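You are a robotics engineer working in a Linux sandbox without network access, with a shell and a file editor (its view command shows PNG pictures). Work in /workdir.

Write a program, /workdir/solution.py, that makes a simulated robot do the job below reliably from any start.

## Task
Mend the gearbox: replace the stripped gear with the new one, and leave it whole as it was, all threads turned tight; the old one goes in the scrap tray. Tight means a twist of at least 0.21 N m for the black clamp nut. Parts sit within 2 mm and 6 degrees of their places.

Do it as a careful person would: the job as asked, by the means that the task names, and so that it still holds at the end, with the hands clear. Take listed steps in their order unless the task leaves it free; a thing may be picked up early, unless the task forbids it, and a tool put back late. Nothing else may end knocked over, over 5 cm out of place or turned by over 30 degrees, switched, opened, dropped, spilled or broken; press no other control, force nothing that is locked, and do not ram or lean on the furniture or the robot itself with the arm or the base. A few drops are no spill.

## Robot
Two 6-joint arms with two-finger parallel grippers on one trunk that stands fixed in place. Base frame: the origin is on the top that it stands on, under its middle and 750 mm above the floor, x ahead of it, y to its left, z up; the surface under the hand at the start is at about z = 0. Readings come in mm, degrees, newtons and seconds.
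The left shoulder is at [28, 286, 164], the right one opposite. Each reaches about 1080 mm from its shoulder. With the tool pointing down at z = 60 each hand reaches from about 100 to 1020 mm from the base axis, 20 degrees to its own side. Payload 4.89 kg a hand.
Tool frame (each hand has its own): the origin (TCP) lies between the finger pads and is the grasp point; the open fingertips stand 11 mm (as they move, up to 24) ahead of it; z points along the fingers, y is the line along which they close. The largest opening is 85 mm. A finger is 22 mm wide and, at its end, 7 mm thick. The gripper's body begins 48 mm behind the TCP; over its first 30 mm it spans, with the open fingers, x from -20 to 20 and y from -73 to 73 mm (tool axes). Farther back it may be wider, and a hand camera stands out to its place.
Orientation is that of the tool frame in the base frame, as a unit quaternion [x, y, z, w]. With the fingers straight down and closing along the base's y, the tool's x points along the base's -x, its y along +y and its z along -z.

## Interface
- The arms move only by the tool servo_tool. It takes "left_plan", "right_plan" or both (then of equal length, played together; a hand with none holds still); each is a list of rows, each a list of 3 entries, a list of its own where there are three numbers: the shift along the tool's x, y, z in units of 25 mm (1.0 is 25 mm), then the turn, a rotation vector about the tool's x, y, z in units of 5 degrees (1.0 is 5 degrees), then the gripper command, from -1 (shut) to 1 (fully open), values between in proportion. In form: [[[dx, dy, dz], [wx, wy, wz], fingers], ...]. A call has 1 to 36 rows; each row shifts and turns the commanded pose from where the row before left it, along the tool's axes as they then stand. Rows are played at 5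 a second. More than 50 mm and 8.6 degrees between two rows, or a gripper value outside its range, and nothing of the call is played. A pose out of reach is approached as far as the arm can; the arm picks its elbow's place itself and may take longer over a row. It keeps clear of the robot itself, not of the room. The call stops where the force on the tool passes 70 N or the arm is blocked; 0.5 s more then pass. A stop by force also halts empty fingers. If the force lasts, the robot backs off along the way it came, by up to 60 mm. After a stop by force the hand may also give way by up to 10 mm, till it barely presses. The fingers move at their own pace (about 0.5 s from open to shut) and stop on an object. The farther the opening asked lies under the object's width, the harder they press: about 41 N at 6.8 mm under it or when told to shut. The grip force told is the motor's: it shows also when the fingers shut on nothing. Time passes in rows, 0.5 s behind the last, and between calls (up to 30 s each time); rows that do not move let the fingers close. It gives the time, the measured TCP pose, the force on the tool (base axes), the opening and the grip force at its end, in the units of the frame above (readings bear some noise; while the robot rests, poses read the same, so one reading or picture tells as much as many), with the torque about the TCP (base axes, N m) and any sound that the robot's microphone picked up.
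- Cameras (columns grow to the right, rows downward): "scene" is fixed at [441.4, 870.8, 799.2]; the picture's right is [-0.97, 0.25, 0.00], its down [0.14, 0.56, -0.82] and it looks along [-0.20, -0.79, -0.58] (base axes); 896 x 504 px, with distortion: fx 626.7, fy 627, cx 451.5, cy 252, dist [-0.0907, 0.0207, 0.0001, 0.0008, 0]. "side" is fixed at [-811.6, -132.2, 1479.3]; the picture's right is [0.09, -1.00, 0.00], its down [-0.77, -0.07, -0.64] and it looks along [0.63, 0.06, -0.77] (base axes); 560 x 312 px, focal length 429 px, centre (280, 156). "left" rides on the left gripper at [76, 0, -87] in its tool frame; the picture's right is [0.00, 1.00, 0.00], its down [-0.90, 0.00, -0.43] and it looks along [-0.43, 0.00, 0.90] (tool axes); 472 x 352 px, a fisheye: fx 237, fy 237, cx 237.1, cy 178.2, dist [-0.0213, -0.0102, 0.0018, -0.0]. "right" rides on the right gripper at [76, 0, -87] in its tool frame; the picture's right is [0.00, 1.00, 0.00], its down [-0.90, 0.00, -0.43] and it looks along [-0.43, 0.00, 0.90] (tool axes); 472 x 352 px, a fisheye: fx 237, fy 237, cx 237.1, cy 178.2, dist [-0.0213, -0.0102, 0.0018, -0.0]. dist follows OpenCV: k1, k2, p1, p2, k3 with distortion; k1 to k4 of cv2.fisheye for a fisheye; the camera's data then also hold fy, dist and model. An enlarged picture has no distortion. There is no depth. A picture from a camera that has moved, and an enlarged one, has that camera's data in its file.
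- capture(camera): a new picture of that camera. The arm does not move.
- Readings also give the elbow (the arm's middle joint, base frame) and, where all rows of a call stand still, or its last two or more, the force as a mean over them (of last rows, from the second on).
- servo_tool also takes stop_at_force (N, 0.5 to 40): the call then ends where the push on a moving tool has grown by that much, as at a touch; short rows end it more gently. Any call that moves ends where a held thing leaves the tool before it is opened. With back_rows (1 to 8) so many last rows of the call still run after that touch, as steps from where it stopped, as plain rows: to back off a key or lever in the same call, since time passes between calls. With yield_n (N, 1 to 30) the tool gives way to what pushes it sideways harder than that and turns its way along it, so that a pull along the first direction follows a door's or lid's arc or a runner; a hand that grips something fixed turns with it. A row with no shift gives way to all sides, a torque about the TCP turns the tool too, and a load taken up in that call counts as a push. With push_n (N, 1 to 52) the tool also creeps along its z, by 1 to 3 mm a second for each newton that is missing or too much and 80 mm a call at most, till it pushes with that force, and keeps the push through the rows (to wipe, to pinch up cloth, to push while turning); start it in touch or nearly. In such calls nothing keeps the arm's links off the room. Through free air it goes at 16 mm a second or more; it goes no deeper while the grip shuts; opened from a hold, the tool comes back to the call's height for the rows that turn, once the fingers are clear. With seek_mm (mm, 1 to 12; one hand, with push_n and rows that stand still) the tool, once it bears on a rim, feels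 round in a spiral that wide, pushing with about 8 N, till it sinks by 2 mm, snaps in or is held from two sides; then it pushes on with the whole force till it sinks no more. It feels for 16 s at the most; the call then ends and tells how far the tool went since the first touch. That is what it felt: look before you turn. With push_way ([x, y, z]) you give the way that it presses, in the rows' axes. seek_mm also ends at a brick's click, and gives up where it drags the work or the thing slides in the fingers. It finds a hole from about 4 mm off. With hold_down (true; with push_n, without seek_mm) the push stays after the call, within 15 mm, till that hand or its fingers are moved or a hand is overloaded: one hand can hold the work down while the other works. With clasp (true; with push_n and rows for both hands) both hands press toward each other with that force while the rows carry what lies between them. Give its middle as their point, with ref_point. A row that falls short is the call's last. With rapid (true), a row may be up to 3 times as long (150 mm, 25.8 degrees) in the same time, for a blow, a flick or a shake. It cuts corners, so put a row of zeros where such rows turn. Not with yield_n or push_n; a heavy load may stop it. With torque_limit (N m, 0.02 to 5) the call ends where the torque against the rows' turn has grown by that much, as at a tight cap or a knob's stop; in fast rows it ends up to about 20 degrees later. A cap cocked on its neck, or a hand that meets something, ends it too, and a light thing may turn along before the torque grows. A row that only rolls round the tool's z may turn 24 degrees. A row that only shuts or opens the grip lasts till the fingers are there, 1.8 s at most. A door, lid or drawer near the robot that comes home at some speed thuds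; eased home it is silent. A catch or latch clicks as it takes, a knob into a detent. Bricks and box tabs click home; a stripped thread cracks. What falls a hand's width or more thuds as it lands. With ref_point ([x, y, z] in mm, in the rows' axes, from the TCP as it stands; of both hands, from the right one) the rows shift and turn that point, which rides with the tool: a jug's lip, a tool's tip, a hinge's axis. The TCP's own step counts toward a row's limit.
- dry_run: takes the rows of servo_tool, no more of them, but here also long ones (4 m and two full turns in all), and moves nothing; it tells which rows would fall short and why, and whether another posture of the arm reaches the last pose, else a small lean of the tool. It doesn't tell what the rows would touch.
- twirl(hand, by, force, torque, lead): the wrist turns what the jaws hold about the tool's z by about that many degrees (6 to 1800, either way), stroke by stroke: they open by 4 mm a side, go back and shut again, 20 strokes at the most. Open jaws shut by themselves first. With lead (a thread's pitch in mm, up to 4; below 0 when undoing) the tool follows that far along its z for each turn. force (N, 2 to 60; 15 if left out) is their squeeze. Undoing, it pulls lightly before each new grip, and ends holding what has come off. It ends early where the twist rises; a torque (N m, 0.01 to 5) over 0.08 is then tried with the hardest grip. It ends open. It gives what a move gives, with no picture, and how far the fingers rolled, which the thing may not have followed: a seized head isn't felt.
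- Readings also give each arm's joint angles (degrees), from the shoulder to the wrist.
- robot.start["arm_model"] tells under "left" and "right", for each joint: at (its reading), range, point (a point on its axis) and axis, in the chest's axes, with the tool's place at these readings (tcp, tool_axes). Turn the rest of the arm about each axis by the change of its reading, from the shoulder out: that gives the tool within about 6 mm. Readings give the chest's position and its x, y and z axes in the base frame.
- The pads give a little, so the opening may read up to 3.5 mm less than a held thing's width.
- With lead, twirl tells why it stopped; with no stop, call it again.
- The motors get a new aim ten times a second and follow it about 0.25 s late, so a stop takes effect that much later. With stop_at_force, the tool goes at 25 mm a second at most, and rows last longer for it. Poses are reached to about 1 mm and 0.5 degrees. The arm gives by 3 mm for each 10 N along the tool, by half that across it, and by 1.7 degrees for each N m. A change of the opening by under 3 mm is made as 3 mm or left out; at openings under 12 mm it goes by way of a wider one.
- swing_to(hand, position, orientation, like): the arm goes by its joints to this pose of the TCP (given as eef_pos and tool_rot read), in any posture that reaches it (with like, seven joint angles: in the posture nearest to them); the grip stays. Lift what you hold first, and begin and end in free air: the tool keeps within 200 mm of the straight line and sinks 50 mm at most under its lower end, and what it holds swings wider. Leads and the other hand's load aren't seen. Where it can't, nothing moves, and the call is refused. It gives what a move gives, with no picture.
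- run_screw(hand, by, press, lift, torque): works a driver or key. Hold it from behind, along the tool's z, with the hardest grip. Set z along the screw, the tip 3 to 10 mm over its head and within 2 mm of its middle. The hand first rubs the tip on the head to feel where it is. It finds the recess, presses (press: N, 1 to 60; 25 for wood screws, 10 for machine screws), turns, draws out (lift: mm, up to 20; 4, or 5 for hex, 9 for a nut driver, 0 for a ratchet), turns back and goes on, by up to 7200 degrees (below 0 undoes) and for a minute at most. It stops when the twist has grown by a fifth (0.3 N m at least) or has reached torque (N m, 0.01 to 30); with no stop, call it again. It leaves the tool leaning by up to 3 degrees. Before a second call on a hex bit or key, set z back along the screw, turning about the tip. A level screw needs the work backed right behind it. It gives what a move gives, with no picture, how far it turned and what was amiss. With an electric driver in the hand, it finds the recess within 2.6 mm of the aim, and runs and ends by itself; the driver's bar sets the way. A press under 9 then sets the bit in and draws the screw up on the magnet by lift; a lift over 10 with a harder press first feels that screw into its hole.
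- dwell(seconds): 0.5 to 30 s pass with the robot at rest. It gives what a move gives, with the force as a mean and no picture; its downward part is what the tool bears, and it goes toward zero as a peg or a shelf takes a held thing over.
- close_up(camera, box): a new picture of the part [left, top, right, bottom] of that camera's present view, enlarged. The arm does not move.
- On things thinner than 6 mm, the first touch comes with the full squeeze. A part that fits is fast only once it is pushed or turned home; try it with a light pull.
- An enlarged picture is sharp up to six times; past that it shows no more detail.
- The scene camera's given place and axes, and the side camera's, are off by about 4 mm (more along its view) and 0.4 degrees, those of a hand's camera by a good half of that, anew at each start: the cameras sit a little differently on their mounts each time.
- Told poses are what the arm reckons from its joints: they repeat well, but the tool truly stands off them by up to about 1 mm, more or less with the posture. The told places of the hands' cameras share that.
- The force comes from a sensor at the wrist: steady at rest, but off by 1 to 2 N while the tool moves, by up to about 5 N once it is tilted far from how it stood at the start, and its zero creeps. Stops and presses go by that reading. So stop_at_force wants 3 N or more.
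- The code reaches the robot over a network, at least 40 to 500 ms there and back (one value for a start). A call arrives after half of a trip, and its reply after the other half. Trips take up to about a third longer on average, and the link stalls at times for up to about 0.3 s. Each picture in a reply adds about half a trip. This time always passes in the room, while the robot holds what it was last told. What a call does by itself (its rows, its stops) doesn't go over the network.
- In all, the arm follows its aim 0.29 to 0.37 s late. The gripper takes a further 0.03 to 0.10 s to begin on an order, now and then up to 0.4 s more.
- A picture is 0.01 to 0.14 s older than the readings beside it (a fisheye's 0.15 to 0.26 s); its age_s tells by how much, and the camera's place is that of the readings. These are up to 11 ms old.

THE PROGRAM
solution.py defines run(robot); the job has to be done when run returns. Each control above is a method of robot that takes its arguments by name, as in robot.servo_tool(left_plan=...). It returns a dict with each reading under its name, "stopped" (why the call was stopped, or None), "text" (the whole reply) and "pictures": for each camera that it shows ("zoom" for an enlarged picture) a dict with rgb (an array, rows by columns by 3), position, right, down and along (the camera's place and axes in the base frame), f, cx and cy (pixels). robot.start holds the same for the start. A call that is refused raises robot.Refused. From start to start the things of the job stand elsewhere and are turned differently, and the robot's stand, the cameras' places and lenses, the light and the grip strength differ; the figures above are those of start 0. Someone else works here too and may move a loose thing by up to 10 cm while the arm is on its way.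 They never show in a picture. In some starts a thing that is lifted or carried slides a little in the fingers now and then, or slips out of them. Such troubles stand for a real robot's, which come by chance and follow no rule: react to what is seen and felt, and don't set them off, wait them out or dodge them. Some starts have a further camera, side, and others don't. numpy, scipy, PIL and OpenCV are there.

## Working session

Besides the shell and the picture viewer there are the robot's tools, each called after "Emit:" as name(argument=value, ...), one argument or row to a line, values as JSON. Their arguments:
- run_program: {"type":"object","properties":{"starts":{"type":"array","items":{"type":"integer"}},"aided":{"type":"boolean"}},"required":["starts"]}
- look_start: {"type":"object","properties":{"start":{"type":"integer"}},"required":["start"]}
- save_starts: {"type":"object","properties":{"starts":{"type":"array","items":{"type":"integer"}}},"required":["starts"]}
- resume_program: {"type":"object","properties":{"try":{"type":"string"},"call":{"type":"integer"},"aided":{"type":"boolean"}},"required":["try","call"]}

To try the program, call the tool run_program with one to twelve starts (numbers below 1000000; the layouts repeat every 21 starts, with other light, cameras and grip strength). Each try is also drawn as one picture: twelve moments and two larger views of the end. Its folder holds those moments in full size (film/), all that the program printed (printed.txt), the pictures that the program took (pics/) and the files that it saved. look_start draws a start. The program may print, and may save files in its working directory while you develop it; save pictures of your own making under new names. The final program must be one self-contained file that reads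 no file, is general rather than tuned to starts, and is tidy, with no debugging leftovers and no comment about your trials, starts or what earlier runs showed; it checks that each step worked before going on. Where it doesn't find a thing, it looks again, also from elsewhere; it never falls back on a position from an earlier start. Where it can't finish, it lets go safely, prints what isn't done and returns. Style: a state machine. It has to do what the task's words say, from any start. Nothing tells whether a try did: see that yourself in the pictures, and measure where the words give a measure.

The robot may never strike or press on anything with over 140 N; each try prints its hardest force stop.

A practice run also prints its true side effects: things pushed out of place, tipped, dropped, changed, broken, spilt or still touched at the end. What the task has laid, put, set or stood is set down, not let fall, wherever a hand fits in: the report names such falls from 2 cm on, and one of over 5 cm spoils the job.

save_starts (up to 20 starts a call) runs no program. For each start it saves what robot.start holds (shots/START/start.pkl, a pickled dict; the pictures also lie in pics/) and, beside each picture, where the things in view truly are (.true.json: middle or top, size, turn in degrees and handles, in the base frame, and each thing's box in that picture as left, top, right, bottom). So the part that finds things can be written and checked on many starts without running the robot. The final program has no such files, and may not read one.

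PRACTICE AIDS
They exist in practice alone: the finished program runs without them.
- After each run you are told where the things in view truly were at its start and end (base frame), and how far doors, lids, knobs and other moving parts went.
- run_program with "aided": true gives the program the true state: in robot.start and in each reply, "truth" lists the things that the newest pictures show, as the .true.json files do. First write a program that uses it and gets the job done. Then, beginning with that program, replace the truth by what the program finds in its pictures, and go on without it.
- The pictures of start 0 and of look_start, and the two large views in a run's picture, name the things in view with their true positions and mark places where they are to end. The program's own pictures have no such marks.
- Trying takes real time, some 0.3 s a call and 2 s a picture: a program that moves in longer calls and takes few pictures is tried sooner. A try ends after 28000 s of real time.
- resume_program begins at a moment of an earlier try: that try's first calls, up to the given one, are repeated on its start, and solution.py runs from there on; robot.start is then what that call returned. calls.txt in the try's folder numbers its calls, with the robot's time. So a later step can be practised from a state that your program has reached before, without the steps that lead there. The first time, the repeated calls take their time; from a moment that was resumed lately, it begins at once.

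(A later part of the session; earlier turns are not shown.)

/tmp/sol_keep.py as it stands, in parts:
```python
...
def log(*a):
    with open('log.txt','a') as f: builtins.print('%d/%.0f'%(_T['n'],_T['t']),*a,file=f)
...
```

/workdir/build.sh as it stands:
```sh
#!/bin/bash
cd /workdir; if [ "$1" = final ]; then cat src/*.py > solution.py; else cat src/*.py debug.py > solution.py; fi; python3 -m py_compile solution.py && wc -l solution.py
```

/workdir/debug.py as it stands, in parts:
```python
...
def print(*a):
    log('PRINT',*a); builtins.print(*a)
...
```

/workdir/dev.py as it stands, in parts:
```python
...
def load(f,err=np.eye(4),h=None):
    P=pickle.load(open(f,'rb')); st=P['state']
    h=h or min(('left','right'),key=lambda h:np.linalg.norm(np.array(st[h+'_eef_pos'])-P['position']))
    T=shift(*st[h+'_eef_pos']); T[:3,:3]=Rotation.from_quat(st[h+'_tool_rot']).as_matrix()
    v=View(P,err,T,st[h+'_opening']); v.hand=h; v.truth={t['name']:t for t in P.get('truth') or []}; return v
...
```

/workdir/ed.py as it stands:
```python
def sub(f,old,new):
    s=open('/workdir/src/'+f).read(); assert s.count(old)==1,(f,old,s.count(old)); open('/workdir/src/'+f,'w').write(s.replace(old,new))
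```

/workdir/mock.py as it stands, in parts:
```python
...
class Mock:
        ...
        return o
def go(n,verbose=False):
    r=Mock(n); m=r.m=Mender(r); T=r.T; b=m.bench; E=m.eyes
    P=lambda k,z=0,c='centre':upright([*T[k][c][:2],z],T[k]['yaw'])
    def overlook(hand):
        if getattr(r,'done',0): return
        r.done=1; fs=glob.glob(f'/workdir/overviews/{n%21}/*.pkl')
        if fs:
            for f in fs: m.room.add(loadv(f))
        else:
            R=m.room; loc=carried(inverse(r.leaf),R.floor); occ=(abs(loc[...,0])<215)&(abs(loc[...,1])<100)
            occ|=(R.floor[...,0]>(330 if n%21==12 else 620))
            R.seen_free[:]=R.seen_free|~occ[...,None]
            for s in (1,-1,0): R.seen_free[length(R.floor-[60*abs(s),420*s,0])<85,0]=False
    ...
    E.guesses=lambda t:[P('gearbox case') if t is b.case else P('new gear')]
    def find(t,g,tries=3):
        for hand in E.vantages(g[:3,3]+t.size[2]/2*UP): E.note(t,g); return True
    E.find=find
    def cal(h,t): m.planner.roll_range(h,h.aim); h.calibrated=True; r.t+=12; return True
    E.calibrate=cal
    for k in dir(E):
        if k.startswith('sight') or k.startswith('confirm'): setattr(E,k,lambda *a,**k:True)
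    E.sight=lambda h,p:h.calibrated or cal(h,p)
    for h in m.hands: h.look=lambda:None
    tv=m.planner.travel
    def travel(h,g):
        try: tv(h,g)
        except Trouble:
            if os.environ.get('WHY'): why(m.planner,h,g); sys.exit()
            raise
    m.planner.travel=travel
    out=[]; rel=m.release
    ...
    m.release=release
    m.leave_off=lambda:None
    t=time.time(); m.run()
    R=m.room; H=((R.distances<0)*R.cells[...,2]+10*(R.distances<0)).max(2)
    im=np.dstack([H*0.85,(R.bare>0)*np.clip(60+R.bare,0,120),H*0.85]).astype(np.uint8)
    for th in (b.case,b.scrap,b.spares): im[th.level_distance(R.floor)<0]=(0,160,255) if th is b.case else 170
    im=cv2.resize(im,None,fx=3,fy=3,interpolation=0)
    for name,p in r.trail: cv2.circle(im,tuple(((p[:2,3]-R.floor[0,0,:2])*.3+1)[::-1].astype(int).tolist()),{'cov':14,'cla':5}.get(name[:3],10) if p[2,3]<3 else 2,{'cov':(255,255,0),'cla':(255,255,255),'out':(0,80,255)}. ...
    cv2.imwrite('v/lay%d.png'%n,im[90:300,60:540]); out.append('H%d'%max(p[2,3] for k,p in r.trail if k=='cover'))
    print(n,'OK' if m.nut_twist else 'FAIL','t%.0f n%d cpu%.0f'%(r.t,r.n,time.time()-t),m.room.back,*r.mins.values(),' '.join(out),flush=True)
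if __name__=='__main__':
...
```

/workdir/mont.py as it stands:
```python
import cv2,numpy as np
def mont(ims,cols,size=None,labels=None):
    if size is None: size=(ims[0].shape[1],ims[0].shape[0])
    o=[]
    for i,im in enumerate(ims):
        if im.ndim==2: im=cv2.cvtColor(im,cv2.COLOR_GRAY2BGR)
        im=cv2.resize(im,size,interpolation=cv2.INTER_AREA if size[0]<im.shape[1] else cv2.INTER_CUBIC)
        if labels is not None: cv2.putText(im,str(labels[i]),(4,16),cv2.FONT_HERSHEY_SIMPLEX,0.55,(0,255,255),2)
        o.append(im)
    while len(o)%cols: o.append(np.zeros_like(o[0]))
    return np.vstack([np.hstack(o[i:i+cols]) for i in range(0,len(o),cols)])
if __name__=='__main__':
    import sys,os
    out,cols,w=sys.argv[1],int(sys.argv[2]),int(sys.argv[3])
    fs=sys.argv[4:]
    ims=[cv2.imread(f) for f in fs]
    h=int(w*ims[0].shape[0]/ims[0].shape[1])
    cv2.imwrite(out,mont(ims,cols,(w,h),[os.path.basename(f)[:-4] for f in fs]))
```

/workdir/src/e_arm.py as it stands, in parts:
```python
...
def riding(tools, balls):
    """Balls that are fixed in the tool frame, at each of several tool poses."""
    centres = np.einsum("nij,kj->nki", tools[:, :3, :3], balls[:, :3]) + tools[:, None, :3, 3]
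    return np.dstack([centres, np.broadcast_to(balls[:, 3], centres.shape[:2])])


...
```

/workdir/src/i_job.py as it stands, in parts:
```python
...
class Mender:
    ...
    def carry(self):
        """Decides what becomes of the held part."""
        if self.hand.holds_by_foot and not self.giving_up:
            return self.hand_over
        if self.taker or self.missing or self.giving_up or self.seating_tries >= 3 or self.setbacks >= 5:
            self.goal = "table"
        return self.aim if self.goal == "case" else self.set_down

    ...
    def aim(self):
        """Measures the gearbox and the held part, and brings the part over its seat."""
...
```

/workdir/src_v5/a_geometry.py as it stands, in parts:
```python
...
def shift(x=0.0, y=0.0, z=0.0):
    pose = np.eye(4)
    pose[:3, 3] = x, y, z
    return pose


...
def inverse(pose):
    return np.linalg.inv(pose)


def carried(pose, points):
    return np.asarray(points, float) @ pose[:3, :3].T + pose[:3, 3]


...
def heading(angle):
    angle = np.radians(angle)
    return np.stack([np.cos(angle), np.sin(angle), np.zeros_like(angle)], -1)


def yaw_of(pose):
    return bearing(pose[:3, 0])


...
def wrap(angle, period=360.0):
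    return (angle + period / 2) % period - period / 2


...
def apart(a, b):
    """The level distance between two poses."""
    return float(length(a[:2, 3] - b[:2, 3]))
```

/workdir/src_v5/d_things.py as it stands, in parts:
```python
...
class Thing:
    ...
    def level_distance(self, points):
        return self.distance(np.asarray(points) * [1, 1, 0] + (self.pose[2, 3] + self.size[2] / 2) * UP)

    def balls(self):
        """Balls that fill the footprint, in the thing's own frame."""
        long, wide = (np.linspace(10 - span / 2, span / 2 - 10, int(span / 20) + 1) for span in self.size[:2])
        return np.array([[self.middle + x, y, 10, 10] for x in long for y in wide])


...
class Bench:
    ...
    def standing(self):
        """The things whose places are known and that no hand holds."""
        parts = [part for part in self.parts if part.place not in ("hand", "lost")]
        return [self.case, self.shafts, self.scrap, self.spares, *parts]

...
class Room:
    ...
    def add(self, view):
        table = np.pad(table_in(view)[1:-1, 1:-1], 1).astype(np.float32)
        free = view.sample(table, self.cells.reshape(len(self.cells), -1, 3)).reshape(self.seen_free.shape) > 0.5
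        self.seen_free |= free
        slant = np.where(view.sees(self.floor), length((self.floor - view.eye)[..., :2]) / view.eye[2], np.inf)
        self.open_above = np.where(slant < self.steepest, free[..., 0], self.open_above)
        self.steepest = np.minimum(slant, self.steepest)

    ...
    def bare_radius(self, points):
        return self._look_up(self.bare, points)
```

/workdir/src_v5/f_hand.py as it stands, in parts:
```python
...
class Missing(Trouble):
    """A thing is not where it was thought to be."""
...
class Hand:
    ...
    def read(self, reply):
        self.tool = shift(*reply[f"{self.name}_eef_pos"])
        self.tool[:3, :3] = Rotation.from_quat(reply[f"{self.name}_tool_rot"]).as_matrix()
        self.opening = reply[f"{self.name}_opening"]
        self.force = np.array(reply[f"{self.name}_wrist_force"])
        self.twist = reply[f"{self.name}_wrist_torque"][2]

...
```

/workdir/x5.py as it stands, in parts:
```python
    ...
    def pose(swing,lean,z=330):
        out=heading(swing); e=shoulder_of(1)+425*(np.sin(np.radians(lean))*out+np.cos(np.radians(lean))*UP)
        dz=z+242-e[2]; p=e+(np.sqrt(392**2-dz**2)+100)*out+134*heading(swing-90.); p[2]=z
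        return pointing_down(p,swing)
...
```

Emit:
run_program(
  starts=[458,479,443,445,446,447,449,455,457,459,460,453],
)

```text
start 458: the program ran to its end; ended at 533 s after 310 calls; force stops 0; side effects: none; picture: runs/033_start458/film.png
truly, at the start (base frame, mm): gearbox case middle [475.0, 190.0, 45.0], turned 79.0 degrees; brass pinion middle [465.0, 135.0, 59.0], turned 79.0 degrees; new gear middle [388.0, -149.0, 14.0], turned 88.0 degrees; orange output gear middle [481.0, 221.0, 82.0], turned 79.0 degrees; clear gearbox cover middle [475.0, 190.0, 84.0], turned 79.0 degrees; black clamp nut middle [472.0, 174.0, 93.0], turned 79.0 degrees; stripped gear middle [472.0, 174.0, 64.0], turned 79.0 degrees; gears scrap top [393.0, 406.0, 4.0], turned 62.0 degrees; scrap tray middle [393.0, 406.0, 26.0], turned 62.0 degrees; spares tray middle [384.0, -148.0, 21.0], turned 88.0 degrees; gearbox leaflet middle [181.0, 19.0, 133.0], turned 87.0 degrees
truly, at the end (base frame, mm): gearbox case middle [474.0, 190.0, 45.0], turned 79.0 degrees; brass pinion middle [464.0, 135.0, 59.0], turned 79.0 degrees; new gear middle [471.0, 174.0, 64.0], turned -11.0 degrees; orange output gear middle [480.0, 221.0, 82.0], turned 169.0 degrees; clear gearbox cover middle [475.0, 190.0, 84.0], turned 79.0 degrees; black clamp nut middle [471.0, 174.0, 93.0], turned -18.0 degrees; stripped gear middle [392.0, 407.0, 14.0], turned 120.0 degrees; gears scrap top [393.0, 406.0, 4.0], turned 62.0 degrees
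The gearbox is mended; its nut was turned to 0.32 N m.

start 479: the program ran to its end; ended at 573 s after 300 calls; force stops 0; side effects: none; picture: runs/033_start479/film.png
truly, at the start (base frame, mm): gearbox case middle [475.0, 190.0, 45.0], turned 79.0 degrees; brass pinion middle [465.0, 135.0, 59.0], turned 79.0 degrees; new gear middle [388.0, -149.0, 14.0], turned 88.0 degrees; orange output gear middle [481.0, 221.0, 82.0], turned 79.0 degrees; clear gearbox cover middle [475.0, 190.0, 84.0], turned 79.0 degrees; black clamp nut middle [472.0, 174.0, 93.0], turned 79.0 degrees; stripped gear middle [472.0, 174.0, 64.0], turned 79.0 degrees; gears scrap top [393.0, 406.0, 4.0], turned 62.0 degrees; scrap tray middle [393.0, 406.0, 26.0], turned 62.0 degrees; spares tray middle [384.0, -148.0, 21.0], turned 88.0 degrees; blue plug middle [432.0, 648.0, 9.0], turned 0.0 degrees; white plug middle [470.0, 646.0, 10.0], turned 0.0 degrees; blue plug middle [388.0, 648.0, 9.0], turned 0.0 degrees; gearbox leaflet middle [181.0, 19.0, 133.0], turned 87.0 degrees; red plug middle [350.0, 648.0, 10.0], turned 0.0 degrees; white plug middle [514.0, 646.0, 10.0], turned 0.0 degrees
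truly, at the end (base frame, mm): gearbox case middle [474.0, 190.0, 45.0], turned 79.0 degrees; brass pinion middle [464.0, 135.0, 59.0], turned 79.0 degrees; new gear middle [471.0, 174.0, 64.0], turned 79.0 degrees; orange output gear middle [480.0, 221.0, 82.0], turned 79.0 degrees; clear gearbox cover middle [475.0, 190.0, 84.0], turned 79.0 degrees; black clamp nut middle [471.0, 174.0, 93.0], turned -23.0 degrees; stripped gear middle [411.0, 419.0, 14.0], turned 122.0 degrees; gears scrap top [393.0, 406.0, 4.0], turned 62.0 degrees
The gearbox is mended; its nut was turned to 0.35 N m.

start 443: the program ran to its end; ended at 550 s after 316 calls; force stops 0; side effects: none; picture: runs/033_start443/film.png
truly, at the start (base frame, mm): gearbox case middle [208.0, 21.0, 45.0], turned -73.0 degrees; brass pinion middle [192.0, 75.0, 59.0], turned -73.0 degrees; new gear middle [207.0, 235.0, 14.0], turned -108.0 degrees; orange output gear middle [218.0, -9.0, 82.0], turned -73.0 degrees; clear gearbox cover middle [208.0, 21.0, 84.0], turned -73.0 degrees; black clamp nut middle [203.0, 36.0, 93.0], turned -73.0 degrees; stripped gear middle [203.0, 36.0, 64.0], turned -73.0 degrees; gears scrap top [203.0, -343.0, 4.0], turned -94.0 degrees; gearbox leaflet middle [470.0, 9.0, 133.0], turned -85.0 degrees
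truly, at the end (base frame, mm): gearbox case middle [208.0, 20.0, 45.0], turned -72.0 degrees; brass pinion middle [191.0, 74.0, 59.0], turned -73.0 degrees; new gear middle [203.0, 36.0, 64.0], turned -163.0 degrees; orange output gear middle [218.0, -10.0, 82.0], turned 19.0 degrees; clear gearbox cover middle [208.0, 20.0, 84.0], turned -72.0 degrees; black clamp nut middle [203.0, 36.0, 93.0], turned 138.0 degrees; stripped gear middle [210.0, -320.0, 14.0], turned -154.0 degrees; gears scrap top [203.0, -343.0, 4.0], turned -94.0 degrees
The gearbox is mended; its nut was turned to 0.38 N m.

start 445: the program ran to its end; ended at 637 s after 363 calls; force stops 0; side effects: none; picture: runs/033_start445/film.png
truly, at the start (base frame, mm): gearbox case middle [178.0, 22.0, 45.0], turned -39.0 degrees; brass pinion middle [135.0, 57.0, 59.0], turned -39.0 degrees; new gear middle [294.0, 294.0, 14.0], turned -85.0 degrees; orange output gear middle [203.0, 2.0, 82.0], turned -39.0 degrees; clear gearbox cover middle [178.0, 22.0, 84.0], turned -39.0 degrees; black clamp nut middle [166.0, 32.0, 93.0], turned -39.0 degrees; stripped gear middle [166.0, 32.0, 64.0], turned -39.0 degrees; gears scrap top [242.0, -329.0, 4.0], turned -65.0 degrees; gearbox leaflet middle [463.0, -37.0, 133.0], turned -89.0 degrees
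truly, at the end (base frame, mm): gearbox case middle [177.0, 21.0, 45.0], turned -39.0 degrees; brass pinion middle [134.0, 56.0, 59.0], turned -39.0 degrees; new gear middle [165.0, 31.0, 64.0], turned -129.0 degrees; orange output gear middle [202.0, 0.0, 82.0], turned -39.0 degrees; clear gearbox cover middle [177.0, 20.0, 84.0], turned -39.0 degrees; black clamp nut middle [165.0, 31.0, 93.0], turned -51.0 degrees; stripped gear middle [223.0, -318.0, 14.0], turned -65.0 degrees; gears scrap top [242.0, -329.0, 4.0], turned -65.0 degrees
The gearbox is mended; its nut was turned to 0.36 N m.

start 446: the program ran to its end; ended at 580 s after 322 calls; force stops 0; side effects: none; picture: runs/033_start446/film.png
truly, at the start (base frame, mm): gearbox case middle [193.0, -38.0, 45.0], turned -108.0 degrees; brass pinion middle [210.0, 15.0, 59.0], turned -108.0 degrees; new gear middle [217.0, 178.0, 14.0], turned -89.0 degrees; orange output gear middle [183.0, -69.0, 82.0], turned -108.0 degrees; clear gearbox cover middle [193.0, -38.0, 84.0], turned -108.0 degrees; black clamp nut middle [198.0, -23.0, 93.0], turned -108.0 degrees; stripped gear middle [198.0, -23.0, 64.0], turned -108.0 degrees; gears scrap top [212.0, -426.0, 4.0], turned -77.0 degrees; gearbox leaflet middle [445.0, -159.0, 133.0], turned -91.0 degrees; green plug middle [376.0, -646.0, 11.0], turned -180.0 degrees; green plug middle [332.0, -646.0, 11.0], turned 180.0 degrees; red plug middle [294.0, -648.0, 10.0], turned -180.0 degrees; green lead middle [354.0, -748.0, 7.0]; red plug middle [250.0, -648.0, 10.0], turned -180.0 degrees; spares tray middle [221.0, 178.0, 21.0], turned -89.0 degrees
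truly, at the end (base frame, mm): gearbox case middle [192.0, -38.0, 45.0], turned -108.0 degrees; brass pinion middle [209.0, 15.0, 59.0], turned -108.0 degrees; new gear middle [197.0, -22.0, 64.0], turned -108.0 degrees; orange output gear middle [182.0, -68.0, 82.0], turned -118.0 degrees; clear gearbox cover middle [192.0, -38.0, 84.0], turned -108.0 degrees; black clamp nut middle [197.0, -23.0, 93.0], turned 98.0 degrees; stripped gear middle [208.0, -429.0, 14.0], turned 163.0 degrees; gears scrap top [212.0, -426.0, 4.0], turned -77.0 degrees
take: the new gear is not where it was expected
The gearbox is mended; its nut was turned to 0.39 N m.

start 447: the program ran to its end; ended at 713 s after 436 calls; force stops 0; side effects: none; picture: runs/033_start447/film.png
truly, at the start (base frame, mm): gearbox case middle [153.0, 11.0, 45.0], turned -59.0 degrees; brass pinion middle [124.0, 59.0, 59.0], turned -59.0 degrees; new gear middle [241.0, 251.0, 14.0], turned -94.0 degrees; orange output gear middle [170.0, -16.0, 82.0], turned -59.0 degrees; clear gearbox cover middle [153.0, 11.0, 84.0], turned -59.0 degrees; black clamp nut middle [145.0, 25.0, 93.0], turned -59.0 degrees; stripped gear middle [145.0, 25.0, 64.0], turned -59.0 degrees; gears scrap top [216.0, -292.0, 4.0], turned -70.0 degrees; gearbox leaflet middle [452.0, -87.0, 133.0], turned -88.0 degrees; spares tray middle [245.0, 251.0, 21.0], turned -94.0 degrees
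truly, at the end (base frame, mm): gearbox case middle [145.0, 4.0, 45.0], turned -53.0 degrees; brass pinion middle [111.0, 49.0, 59.0], turned -49.0 degrees; new gear middle [136.0, 17.0, 64.0], turned -55.0 degrees; orange output gear middle [164.0, -21.0, 82.0], turned -53.0 degrees; clear gearbox cover middle [145.0, 4.0, 84.0], turned -53.0 degrees; black clamp nut middle [136.0, 17.0, 93.0], turned 1.0 degrees; stripped gear middle [209.0, -315.0, 14.0], turned -130.0 degrees; gears scrap top [216.0, -292.0, 4.0], turned -70.0 degrees
take: the clamp nut is not where it was expected
The gearbox is mended; its nut was turned to 0.38 N m.

start 449: the program ran to its end; ended at 675 s after 352 calls; force stops 0; side effects: none; picture: runs/033_start449/film.png
truly, at the start (base frame, mm): gearbox case middle [207.0, -180.0, 45.0], turned -90.0 degrees; brass pinion middle [207.0, -124.0, 59.0], turned -90.0 degrees; new gear middle [209.0, 219.0, 14.0], turned -102.0 degrees; orange output gear middle [207.0, -212.0, 82.0], turned -90.0 degrees; clear gearbox cover middle [207.0, -180.0, 84.0], turned -90.0 degrees; black clamp nut middle [207.0, -164.0, 93.0], turned -90.0 degrees; stripped gear middle [207.0, -164.0, 64.0], turned -90.0 degrees; gears scrap top [246.0, -381.0, 4.0], turned -60.0 degrees; gearbox leaflet middle [472.0, -130.0, 133.0], turned -93.0 degrees; green plug middle [376.0, -646.0, 11.0], turned -180.0 degrees; green plug middle [332.0, -646.0, 11.0], turned 180.0 degrees; red plug middle [294.0, -648.0, 10.0], turned -180.0 degrees; green lead middle [354.0, -748.0, 7.0]; red plug middle [250.0, -648.0, 10.0], turned -180.0 degrees; blue plug middle [212.0, -648.0, 9.0], turned -180.0 degrees; red lead middle [272.0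, -749.0, 7.0]
truly, at the end (base frame, mm): gearbox case middle [206.0, -179.0, 45.0], turned -90.0 degrees; brass pinion middle [206.0, -123.0, 59.0], turned -90.0 degrees; new gear middle [206.0, -163.0, 64.0], turned 180.0 degrees; orange output gear middle [207.0, -211.0, 82.0], turned -90.0 degrees; clear gearbox cover middle [207.0, -180.0, 84.0], turned -90.0 degrees; black clamp nut middle [206.0, -163.0, 93.0], turned -99.0 degrees; stripped gear middle [229.0, -378.0, 14.0], turned -120.0 degrees; gears scrap top [246.0, -381.0, 4.0], turned -60.0 degrees
The gearbox is mended; its nut was turned to 0.31 N m.

start 455: the simulator could not run this start; take another

start 457: the program ran to its end; ended at 821 s after 395 calls; force stops 0; side effects: none; picture: runs/033_start457/film.png
truly, at the start (base frame, mm): gearbox case middle [198.0, 55.0, 45.0], turned -69.0 degrees; brass pinion middle [178.0, 107.0, 59.0], turned -69.0 degrees; new gear middle [215.0, 321.0, 14.0], turned -68.0 degrees; orange output gear middle [210.0, 25.0, 82.0], turned -69.0 degrees; clear gearbox cover middle [198.0, 55.0, 84.0], turned -69.0 degrees; black clamp nut middle [192.0, 70.0, 93.0], turned -69.0 degrees; stripped gear middle [192.0, 70.0, 64.0], turned -69.0 degrees; gears scrap top [226.0, -281.0, 4.0], turned -96.0 degrees; gearbox leaflet middle [469.0, -62.0, 133.0], turned -78.0 degrees; blue t-shirt middle [311.0, 572.0, 28.0], its own corners (two of the hem, then the upper outer ends) [[252.0, 520.0, 2.0], [290.0, 608.0, 1.0], [369.0, 508.0, 1.0], [327.0, 525.0, 37.0]], the middle of its top edge [335.0, 535.0, 29.0], 22% lying open
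truly, at the end (base frame, mm): gearbox case middle [198.0, 54.0, 45.0], turned -69.0 degrees; brass pinion middle [177.0, 106.0, 59.0], turned -69.0 degrees; new gear middle [192.0, 69.0, 64.0], turned -69.0 degrees; orange output gear middle [209.0, 24.0, 82.0], turned -69.0 degrees; clear gearbox cover middle [198.0, 54.0, 84.0], turned -69.0 degrees; black clamp nut middle [192.0, 69.0, 93.0], turned -134.0 degrees; stripped gear middle [225.0, -277.0, 14.0], turned -36.0 degrees; gears scrap top [226.0, -281.0, 4.0], turned -96.0 degrees
set_down: the cover slipped out of the fingers
lift: the cover slipped out of the fingers
The gearbox is mended; its nut was turned to 0.33 N m.

start 459: the program ran to its end; ended at 667 s after 379 calls; force stops 0; side effects: none; picture: runs/033_start459/film.png
truly, at the start (base frame, mm): gearbox case middle [174.0, 8.0, 45.0], turned -84.0 degrees; brass pinion middle [169.0, 64.0, 59.0], turned -84.0 degrees; new gear middle [237.0, 217.0, 14.0], turned -67.0 degrees; orange output gear middle [177.0, -24.0, 82.0], turned -84.0 degrees; clear gearbox cover middle [174.0, 8.0, 84.0], turned -84.0 degrees; black clamp nut middle [173.0, 24.0, 93.0], turned -84.0 degrees; stripped gear middle [173.0, 24.0, 64.0], turned -84.0 degrees; gears scrap top [235.0, -299.0, 4.0], turned -84.0 degrees; gearbox leaflet middle [482.0, 61.0, 133.0], turned -79.0 degrees; scrap tray middle [235.0, -299.0, 26.0], turned -84.0 degrees; spares tray middle [241.0, 219.0, 21.0], turned -67.0 degrees
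truly, at the end (base frame, mm): gearbox case middle [173.0, 7.0, 45.0], turned -84.0 degrees; brass pinion middle [167.0, 62.0, 59.0], turned -84.0 degrees; new gear middle [171.0, 22.0, 64.0], turned -84.0 degrees; orange output gear middle [176.0, -25.0, 82.0], turned -174.0 degrees; clear gearbox cover middle [173.0, 7.0, 84.0], turned -84.0 degrees; black clamp nut middle [171.0, 23.0, 93.0], turned -98.0 degrees; stripped gear middle [234.0, -296.0, 14.0], turned -143.0 degrees; gears scrap top [235.0, -299.0, 4.0], turned -84.0 degrees
take: the output gear is not where it was expected
The gearbox is mended; its nut was turned to 0.36 N m.

start 460: the program ran to its end; ended at 541 s after 313 calls; force stops 0; side effects: none; picture: runs/033_start460/film.png
truly, at the start (base frame, mm): gearbox case middle [197.0, 3.0, 45.0], turned -107.0 degrees; brass pinion middle [213.0, 57.0, 59.0], turned -107.0 degrees; new gear middle [206.0, 229.0, 14.0], turned -107.0 degrees; orange output gear middle [188.0, -27.0, 82.0], turned -107.0 degrees; clear gearbox cover middle [197.0, 3.0, 84.0], turned -107.0 degrees; black clamp nut middle [202.0, 18.0, 93.0], turned -107.0 degrees; stripped gear middle [202.0, 18.0, 64.0], turned -107.0 degrees; gears scrap top [222.0, -291.0, 4.0], turned -87.0 degrees; gearbox leaflet middle [472.0, 109.0, 133.0], turned -93.0 degrees; green plug middle [376.0, -547.0, 11.0], turned -180.0 degrees; scrap tray middle [222.0, -291.0, 26.0], turned -87.0 degrees; green plug middle [332.0, -547.0, 11.0], turned 180.0 degrees
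truly, at the end (base frame, mm): gearbox case middle [196.0, 2.0, 45.0], turned -107.0 degrees; brass pinion middle [212.0, 55.0, 59.0], turned -107.0 degrees; new gear middle [200.0, 17.0, 64.0], turned -107.0 degrees; orange output gear middle [186.0, -29.0, 82.0], turned 163.0 degrees; clear gearbox cover middle [195.0, 2.0, 84.0], turned -107.0 degrees; black clamp nut middle [201.0, 17.0, 93.0], turned -155.0 degrees; stripped gear middle [215.0, -291.0, 14.0], turned -88.0 degrees; gears scrap top [222.0, -291.0, 4.0], turned -87.0 degrees
The gearbox is mended; its nut was turned to 0.32 N m.

start 453: the program ran to its end; ended at 882 s after 489 calls; force stops 0; side effects: none; picture: runs/033_start453/film.png
truly, at the start (base frame, mm): gearbox case middle [214.0, 450.0, 45.0], turned 97.0 degrees; brass pinion middle [221.0, 395.0, 59.0], turned 97.0 degrees; new gear middle [93.0, 162.0, 14.0], turned 84.0 degrees; orange output gear middle [210.0, 482.0, 82.0], turned 97.0 degrees; clear gearbox cover middle [214.0, 450.0, 84.0], turned 97.0 degrees; black clamp nut middle [216.0, 435.0, 93.0], turned 97.0 degrees; stripped gear middle [216.0, 435.0, 64.0], turned 97.0 degrees; gears scrap top [88.0, 740.0, 4.0], turned 112.0 degrees
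truly, at the end (base frame, mm): gearbox case middle [214.0, 447.0, 45.0], turned 97.0 degrees; brass pinion middle [221.0, 392.0, 59.0], turned 97.0 degrees; new gear middle [216.0, 432.0, 64.0], turned -173.0 degrees; orange output gear middle [210.0, 479.0, 82.0], turned 97.0 degrees; clear gearbox cover middle [213.0, 448.0, 84.0], turned 97.0 degrees; black clamp nut middle [216.0, 432.0, 93.0], turned 128.0 degrees; stripped gear middle [100.0, 730.0, 14.0], turned 173.0 degrees; gears scrap top [88.0, 740.0, 4.0], turned 112.0 degrees
aim: the left arm cannot make way
aim: the left arm cannot make way
aim: the left arm cannot make way
aim: the left arm cannot make way
aim: the left arm cannot make way
The gearbox is mended; its nut was turned to 0.32 N m.
```

```bash
cd /workdir && cp -r src src_v6; ls runs/033_start455 2>&1; ls runs/033_start453 runs/033_start453/pics | head -20
```

```text
ls: cannot access 'runs/033_start455': No such file or directory
runs/033_start453:
calls.txt
film
film.png
pics
printed.txt
solution.py

runs/033_start453/pics:
000_left.json
000_left.png
000_right.json
000_right.png
000_scene.json
000_scene.png
000_side.json
000_side.png
006_right.json
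006_right.png
009_right.json
```

View /workdir/runs/033_start453/film.png

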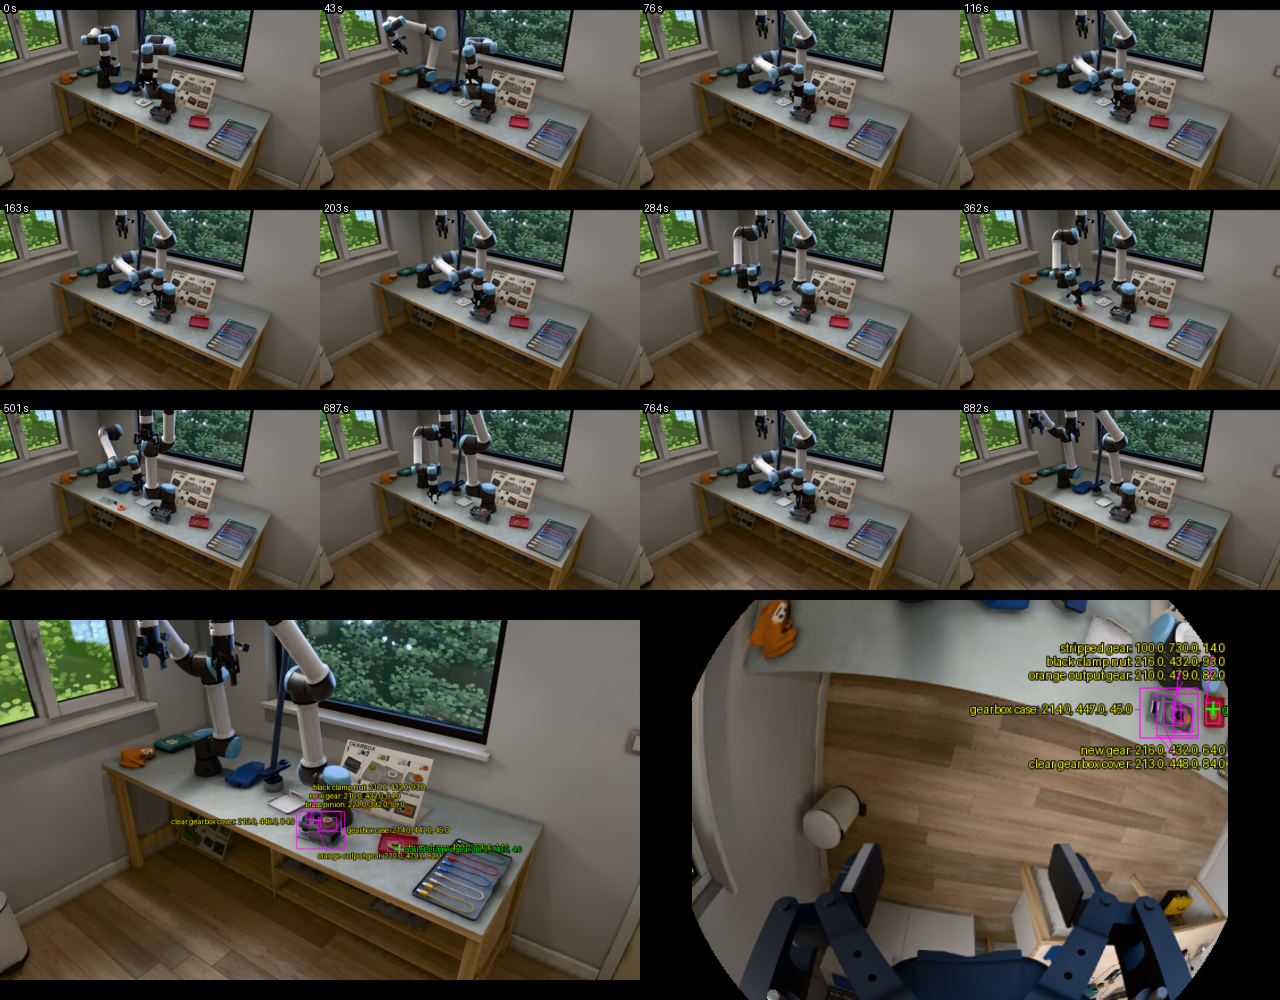

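```bash
cd /workdir && for f in runs/0[23]*/log.txt; do grep -A14 -E "PRINT (take|approach): the .* is not where" $f | grep -E "PRINT|find " | head -2 | cut -c1-100 | tr '\n' ' ' | sed "s#^#${f:5:12} #"; echo; done | grep -v '^$' | awk '{$2="";$3=""; print}' | sed 's/is not where it was expected//' | cut -c1-150 | head -50; python3 - <<'E'
from dev import *
import collections
for f in sorted(glob.glob('runs/0[23]*/log.txt')):
    if f[5:8] in ('025','028','031'): continue
    t=open(f).read()
    if 'is not where it was' not in t or 'slipped' in t: continue
    last={}
    for g in sorted(glob.glob(f[:-7]+'v*.pkl')):
        d=pickle.load(open(g,'rb'))
        for k,(p,pl) in d['things'].items():
            if pl=='table' and k in last and last[k] is not None and apart(p,last[k])>10: print(f[5:17],k,last[k][:3,3].round(),p[:3,3].round(),round(apart(p,last[k])), round(wrap(yaw_of(p)-yaw_of(last[k]))))
            if pl in('table','hand'): last[k]=p if pl=='table' else None
E
```

```text
022_start63/   take: the output gear  269/517 find output gear True (328.3 11.3 0.0) y-71.9 t0.0 err (-1.7 -0.7 -0.5) y0 truetilt 0
022_start69/   take: the new gear  209/425 find new gear True (226.7 277.1 4.0) y-4.4 t0.0 err (-0.3 0.1 0.1) y1 truetilt 0
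022_start73/   take: the output gear  227/426 find output gear True (279.1 -168.4 0.0) y-56.2 t0.0 err (0.1 -0.4 -0.5) y-0 truetilt 0
022_start83/   take: the cover  243/453 find cover True (546.8 -238.8 0.0) y112.5 t0.0 err (-0.9 -0.4 0.0) y-0 truetilt 0
024_start101   take: the output gear  191/342 find output gear True (492.0 -197.4 0.0) y-6.1 t0.0 err (1.0 -0.4 -0.5) y-0 truetilt 0
025_start107   take: the cover  329/727 find cover True (214.9 -124.3 0.0) y-164.0 t0.0 err (-0.3 0.5 0.0) y0 truetilt 0
025_start113   take: the new gear  244/449 find new gear True (221.8 192.0 4.0) y77.7 t0.0 err (-0.2 1.0 0.1) y-0 truetilt 0
025_start123   take: the output gear  260/528 find output gear True (333.7 -38.4 0.0) y-87.3 t0.0 err (0.7 -0.4 -0.5) y1 truetilt 0
028_start234   take: the output gear  317/605 find output gear True (273.1 -105.5 0.0) y-86.2 t0.0 err (0.1 -0.5 -0.5) y-0 truetilt 0
028_start240   take: the output gear  268/553 find output gear True (241.8 -88.1 0.0) y-90.6 t0.0 err (-0.2 -1.1 -0.5) y0 truetilt 0
028_start247   approach: the clamp nut 
030_start312   take: the output gear  229/417 find output gear True (274.6 85.2 0.0) y-85.0 t0.0 err (-0.4 0.2 -0.5) y0 truetilt 0
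031_start337   approach: the clamp nut 
031_start343   take: the output gear  282/675 find output gear True (303.1 -88.6 0.0) y-43.4 t0.0 err (-0.9 -0.6 -0.5) y1 truetilt 0
031_start349   take: the cover  324/663 find cover True (560.6 89.2 0.0) y-67.0 t0.0 err (-1.9 -0.3 0.0) y-0 truetilt 0
032_start420   take: the cover  261/524 find cover True (275.8 -177.3 0.0) y17.8 t0.0 err (0.3 -1.1 0.0) y-0 truetilt 0
032_start431   take: the new gear  268/482 find new gear True (217.6 160.9 4.0) y82.1 t0.0 err (1.6 0.9 0.1) y0 truetilt 0
032_start435   take: the output gear  247/435 find output gear True (202.7 87.6 0.0) y-53.1 t0.0 err (0.7 -0.4 -0.5) y-0 truetilt 0
022_start63/ output gear [291.  -0.   0.] [328.  11.   0.] 39 0
022_start69/ new gear [241. 251.   4.] [227. 277.   4.] 30 0
022_start73/ output gear [ 250. -160.    0.] [ 279. -168.    0.] 30 -3
022_start83/ cover [ 512. -258.    0.] [ 547. -239.    0.] 39 0
024_start101 output gear [ 551. -120.    0.] [ 492. -197.    0.] 97 4
030_start312 output gear [310.  -1.   0.] [275.  85.   0.] 93 -1
032_start420 cover [ 250. -160.    0.] [ 276. -177.    0.] 31 -1
032_start431 new gear [201. 187.   4.] [218. 161.   4.] 31 1
032_start435 output gear [230.  59.   0.] [203.  88.   0.] 39 2
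```

```bash
cd /workdir && python3 - <<'E'
s=open('mock.py').read()
s=s.replace("def go(n,verbose=False):","def go(n,run=None,seed=None):")
s=s.replace("r.done=1; fs=glob.glob(f'/workdir/overviews/{n%21}/*.pkl')","r.done=1; fs=[f'/workdir/runs/{run}/v00{k}.pkl' for k in range(1,7)] if run else glob.glob(f'/workdir/overviews/{n%21}/*.pkl')")
s=s.replace("    E.sight=lambda h,p:h.calibrated or cal(h,p)\n","""    rng=np.random.default_rng(seed); moved=set()
    def sight(h,p):
        h.calibrated or cal(h,p)
        if seed is not None and p.place=='table' and h.aim[2,3]<120 and p not in moved:
            moved.add(p)
            for _ in range(30):
                d=rng.choice([30,40,60,95]) if p.pose[2,3]<1 else 30
                q=shift(*d*heading(rng.uniform(0,360)))@p.pose; F=riding(q[None],p.balls())[0]
                loc=carried(inverse(r.leaf),F[:,:3]); gl=np.maximum(abs(loc[:,0])-210,abs(loc[:,1])-97).min()
                if p.pose[2,3]>1 or (min(t.level_distance(F[:,:3]).min() for t in b.standing() if t is not p)>25 and gl>25 and m.room.bare_radius(F[:,:3]).min()>5):
                    p.pose=q; out.append('%s~(%d,%d)'%(p.name[:3],*q[:2,3])); raise Missing(p)
    E.sight=sight
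    msgs=[]; worst=[0]
    def pr(*a):
        worst[0]=max(worst[0],m.setbacks+1)
        if 'not where' not in a[0]: msgs.append(a[0])
    if seed is not None: sys.modules['dev'].print=pr
""")
s=s.replace("""m.room.back,*r.mins.values(),' '.join(out),flush=True)""","""m.room.back,*r.mins.values(),' '.join(out),*([run,seed,'W%d'%worst[0],dict(__import__('collections').Counter(msgs))] if run else []),flush=True)""")
s=s.replace("out.append('H%d'%max(p[2,3] for k,p in r.trail if k=='cover'))","out.append('H%d'%max([0]+[p[2,3] for k,p in r.trail if k=='cover']))")
open('mock.py','w').write(s)
E
cat > mockmove.py <<'E'
from mock import *
runs=[f[5:-8] for f in sorted(glob.glob('runs/0[23]*/log.txt')) if f[5:8]>='022' and os.path.exists(f[:-7]+'v007.pkl')]
runs=runs[::-1]
if len(sys.argv)>3: go(int(sys.argv[2].split('start')[1])%21,sys.argv[2],int(sys.argv[3])); sys.exit()
for i,run in list(enumerate(runs))[int(sys.argv[1])::2]:
    try: go(int(run.split('start')[1])%21,run,i+int(sys.argv[2]))
    except Exception as e:
        import traceback; print('CRASH',run,i,traceback.format_exc()[-600:],flush=True)
E
python3 - <<'E'
from ed import sub
sub('i_job.py','self.setbacks >= 5:','self.setbacks >= 4:')
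E
export OMP_NUM_THREADS=1 OPENBLAS_NUM_THREADS=1; (python3 mockmove.py 0 0 > /tmp/mm0.txt 2>&1 &) ; (python3 mockmove.py 1 0 > /tmp/mm1.txt 2>&1 &) ; sleep 560; cat /tmp/mm?.txt | cut -c1-400
```

```text
20 OK t510 n214 cpu70 -190.0 37 23 80 82 15 cla:r>(550,-240) cov:r>(390,-280) out:l>(190,-140) str:l15>s new~(194,217) new:r>c out~(229,-135) out:l15>c cov~(415,-295) cov:r>c cla~(475,-298) cla:r>c H301 032_start440 0 W1 {}
15 OK t533 n233 cpu103 -190.0 28 30 114 23 15 cla:r>(550,-280) cov:r15>(450,-320) out:l>(230,60) str:l15>s new~(198,243) new:r15>c out~(241,32) out:l>c cov~(444,-359) cov:r15>c cla~(572,-224) cla:r>c H392 032_start435 2 W2 {'aim: the right arm found no free way': 1}
12 OK t677 n341 cpu60 -390.0 87 23 60 26 15 cla:r>(270,-80) cov:r15>(270,80) out:r15>(270,200) str:r>(190,-40) str~(130,-44) str:l45>s new~(122,157) new:l30>(290,-160) new:r15>c out~(241,228) out:r15>c cov~(241,71) cov:r15>c cla~(230,-74) cla:r>c H121 032_start432 4 W1 {}
10 OK t603 n256 cpu67 -190.0 20 26 50 71 15 cla:l>(250,-160) cov:l>(530,0) out:l>(570,140) str:l>(370,-60) str~(357,-32) str:r15>s new~(206,-5) new:l15>c out~(531,130) out:l15>c cov~(569,-7) cov:l>c cla~(273,-178) cla:l>c H231 032_start430 6 W1 {}
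7 OK t532 n223 cpu59 -190.0 47 29 97 77 15 cla:l>(390,240) cov:l>(290,0) out:l>(470,300) str:l15>s new~(202,217) new:r>(330,120) new:l>c out~(457,327) out:l>c cov~(243,37) cov:l>c cla~(421,264) cla:l>c H123 032_start427 8 W1 {}
1 OK t503 n201 cpu60 -190.0 34 35 63 71 15 cla:r>(530,-300) cov:l>(190,-140) out:l>(390,380) str:l15>s new~(234,302) new:r>c out~(407,404) out:l>c cov~(158,-164) cov:l>c cla~(516,-327) cla:r>c H123 032_start421 10 W1 {}
19 OK t490 n202 cpu49 -190.0 24 40 102 41 15 cla:r>(250,380) cov:r>(390,-220) out:r>(290,-80) str:l>s new~(205,258) new:r>c out~(270,-115) out:l>c cov~(437,-256) cov:r>c cla~(268,356) cla:r>c H123 031_start355 12 W1 {}
17 OK t479 n203 cpu46 -110.0 9 240 124 149 15 cla:l>(510,20) cov:l>(550,-80) out:l>(570,80) str:l15>s new~(358,-151) new:r15>c out~(588,44) out:l15>c cov~(589,-73) cov:l>c cla~(417,-2) cla:l>c H173 032_start437 1 W1 {}
13 OK t572 n251 cpu78 -190.0 31 26 50 26 15 cla:l>(350,-60) cov:l>(530,0) out:l>(170,40) str:l>(270,60) str~(279,31) str:r15>s new~(187,-106) new:l>c out~(142,52) out:l15>c cov~(500,3) cov:l>c cla~(346,-99) cla:l>c H274 032_start433 3 W1 {}
11 OK t669 n358 cpu80 -190.0 16 21 58 37 22 cla:l>(370,220) cov:l>(230,0) out:l>(250,-220) str:l15>s new~(211,157) new:r>(370,340) new:l15>c out~(254,-190) out:l>c cov~(202,11) cov:l>c cla~(326,304) cla:r>(370,320) cla:l>c H123 032_start431 5 W1 {'set_down: the right arm cannot make way': 1}
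9 OK t541 n247 cpu64 -190.0 24 28 72 37 15 cla:r>(270,360) cov:l>(290,-120) out:l>(390,320) str:l>s new~(183,171) new:r>c out~(399,260) out:l>c cov~(311,-141) cov:l>c cla~(309,361) cla:r>c H123 032_start429 7 W1 {}
3 OK t516 n249 cpu50 -190.0 24 29 97 48 15 cla:l>(250,-220) cov:l>(270,-40) out:l>(410,280) str:l15>s new~(225,201) new:r15>c out~(416,240) out:l>c cov~(290,-132) cov:l15>c cla~(237,-181) cla:l>c H123 032_start423 9 W1 {}
0 OK t531 n255 cpu61 -190.0 33 6 145 27 15 cla:r>(250,100) cov:l>(250,-160) out:l>(290,0) str:l>s new~(258,271) new:r>c out~(317,12) out:l>c cov~(228,-180) cov:l>c cla~(229,65) cla:r>c H123 032_start420 11 W1 {}
17 OK t492 n211 cpu47 -110.0 5 240 121 149 15 cla:l>(570,340) cov:l>(510,20) out:l>(570,-160) str:l15>s new~(407,-171) new:r15>c out~(605,-248) out:r15>(570,-160) out:l>c cov~(538,10) cov:l15>c cla~(547,320) cla:l>c H123 031_start353 13 W1 {}
13 OK t534 n218 cpu75 -190.0 16 26 50 68 15 cla:l>(510,-20) cov:l>(350,-40) out:l>(550,80) str:l>(570,200) str~(536,249) str:r15>s new~(242,-83) new:l>c out~(574,111) out:l>c cov~(389,-46) cov:l>c cla~(526,-44) cla:l>c H171 031_start349 15 W1 {}
11 OK t632 n329 cpu52 -190.0 34 22 61 36 22 cla:l>(370,240) cov:l>(230,-20) out:l>(250,-220) str:l15>s new~(217,161) new:r>(370,360) new:l15>c out~(269,-242) out:l15>c cov~(206,12) cov:l>c cla~(377,334) cla:l>c H123 031_start347 17 W1 {}
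```

```bash
cd /workdir && cat inject.py x8.py x9.py | cut -c1-220; ./build.sh && cat inject.py x9.py >> solution.py
```

```text
# fault injection: open the fingers for a moment after a carried distance
_INJ={'at':None,'gone':0.0}
_follow=Hand.follow
def _follow2(h,track,**k):
    if not h.load or h.spread!=SHUT or _INJ['at'] is None or _T['state'] in('unscrew','tighten','run_down','take') or 'push_n' in k: return _follow(h,track,**k)
    d=_INJ['gone']+np.cumsum([length(b[:3,3]-a[:3,3]) for a,b in zip([h.aim,*track],track)])
    if d[-1]<_INJ['at']:
        _INJ['gone']=d[-1]; return _follow(h,track,**k)
    i=int(np.argmax(d>=_INJ['at'])); _INJ['at']=None
    if i>30: _follow(h,track[:i-20],**k); track=track[i-20:]; i=20
    i=max(i-1,0); tr=(track+track[-1:]*3)[:i+3]; rows=h.rows(tr)
    for r in list(rows.values())[0][i:]: r[2]=(h.opening+7)/42.5-1
    o=h.robot.servo_tool(**rows,**k); h.read(o); h.aim=h.tool
    log('INJECTED DROP',h.load.name,_ps(tr[i+1]@h.hold))
    return _follow(h,[h.aim])
Hand.follow=_follow2

def _take(m):
    if not hasattr(m,'rng'):
        m.rng=np.random.default_rng(int(m.robot.start['pictures']['left']['rgb'].sum())); m.nl=0
        p=m.rng.permutation(9); m.drops={int(p[0]):m.rng.uniform(55,110),int(p[1]):m.rng.uniform(55,220)}; m.slides=set(p[2:5].tolist())-{0}; log('DROPS',m.drops,m.slides)
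    _INJ['slide']=m.nl in m.slides and not (m.part is m.bench.nut and m.part.place=='case')
def _lift(m):
    _INJ['at']=m.drops.get(m.nl); _INJ['gone']=0; m.nl+=1
_wrap(Mender,'lift',before=_lift); _wrap(Mender,'take',before=_take)
_grip=Hand.grip
def _grip2(h,part,width):
    if not _INJ.pop('slide',0) or part.place=='askew': return _grip(h,part,width)
    rng=_T['m'].rng; old=h.tool; d=rng.uniform(3,part.size[2]-part.bite-3.5); a=rng.uniform(-1,1)*min(d*3,15)*(rng.random()<0.5)
    h.move(raised(h.aim,d)@shift(z=18)@turn(y=a)@shift(z=-18)); ok=_grip(h,part,width); log('INJECTED SLIDE %.1f %.1f'%(d,a))
    if ok: h.hold=inverse(old)@part.pose; h.hold[1,3]=0
    return ok
Hand.grip=_grip2

def _lift(m):
    if not hasattr(m,'rng'):
        m.rng=np.random.default_rng(int(m.robot.start['pictures']['left']['rgb'].sum())); m.done=set()
    _INJ['at']=None; _INJ['gone']=0
    if m.part is m.bench.cover and m.goal not in m.done and m.part.place!='askew':
        m.done.add(m.goal)
        far=apart(m.part.pose,m.bench.seats(m.part)[0])
        _INJ['at']=m.rng.uniform(45,200) if m.goal=='table' else 124+m.rng.uniform(max(far-170,0),far)
        log('DROP AT',_INJ['at'])
_wrap(Mender,'lift',before=_lift)
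2164 solution.py
```

```bash
cd /workdir && ./build.sh && grep -c INJECT solution.py
```

```text
2164 solution.py
0
```

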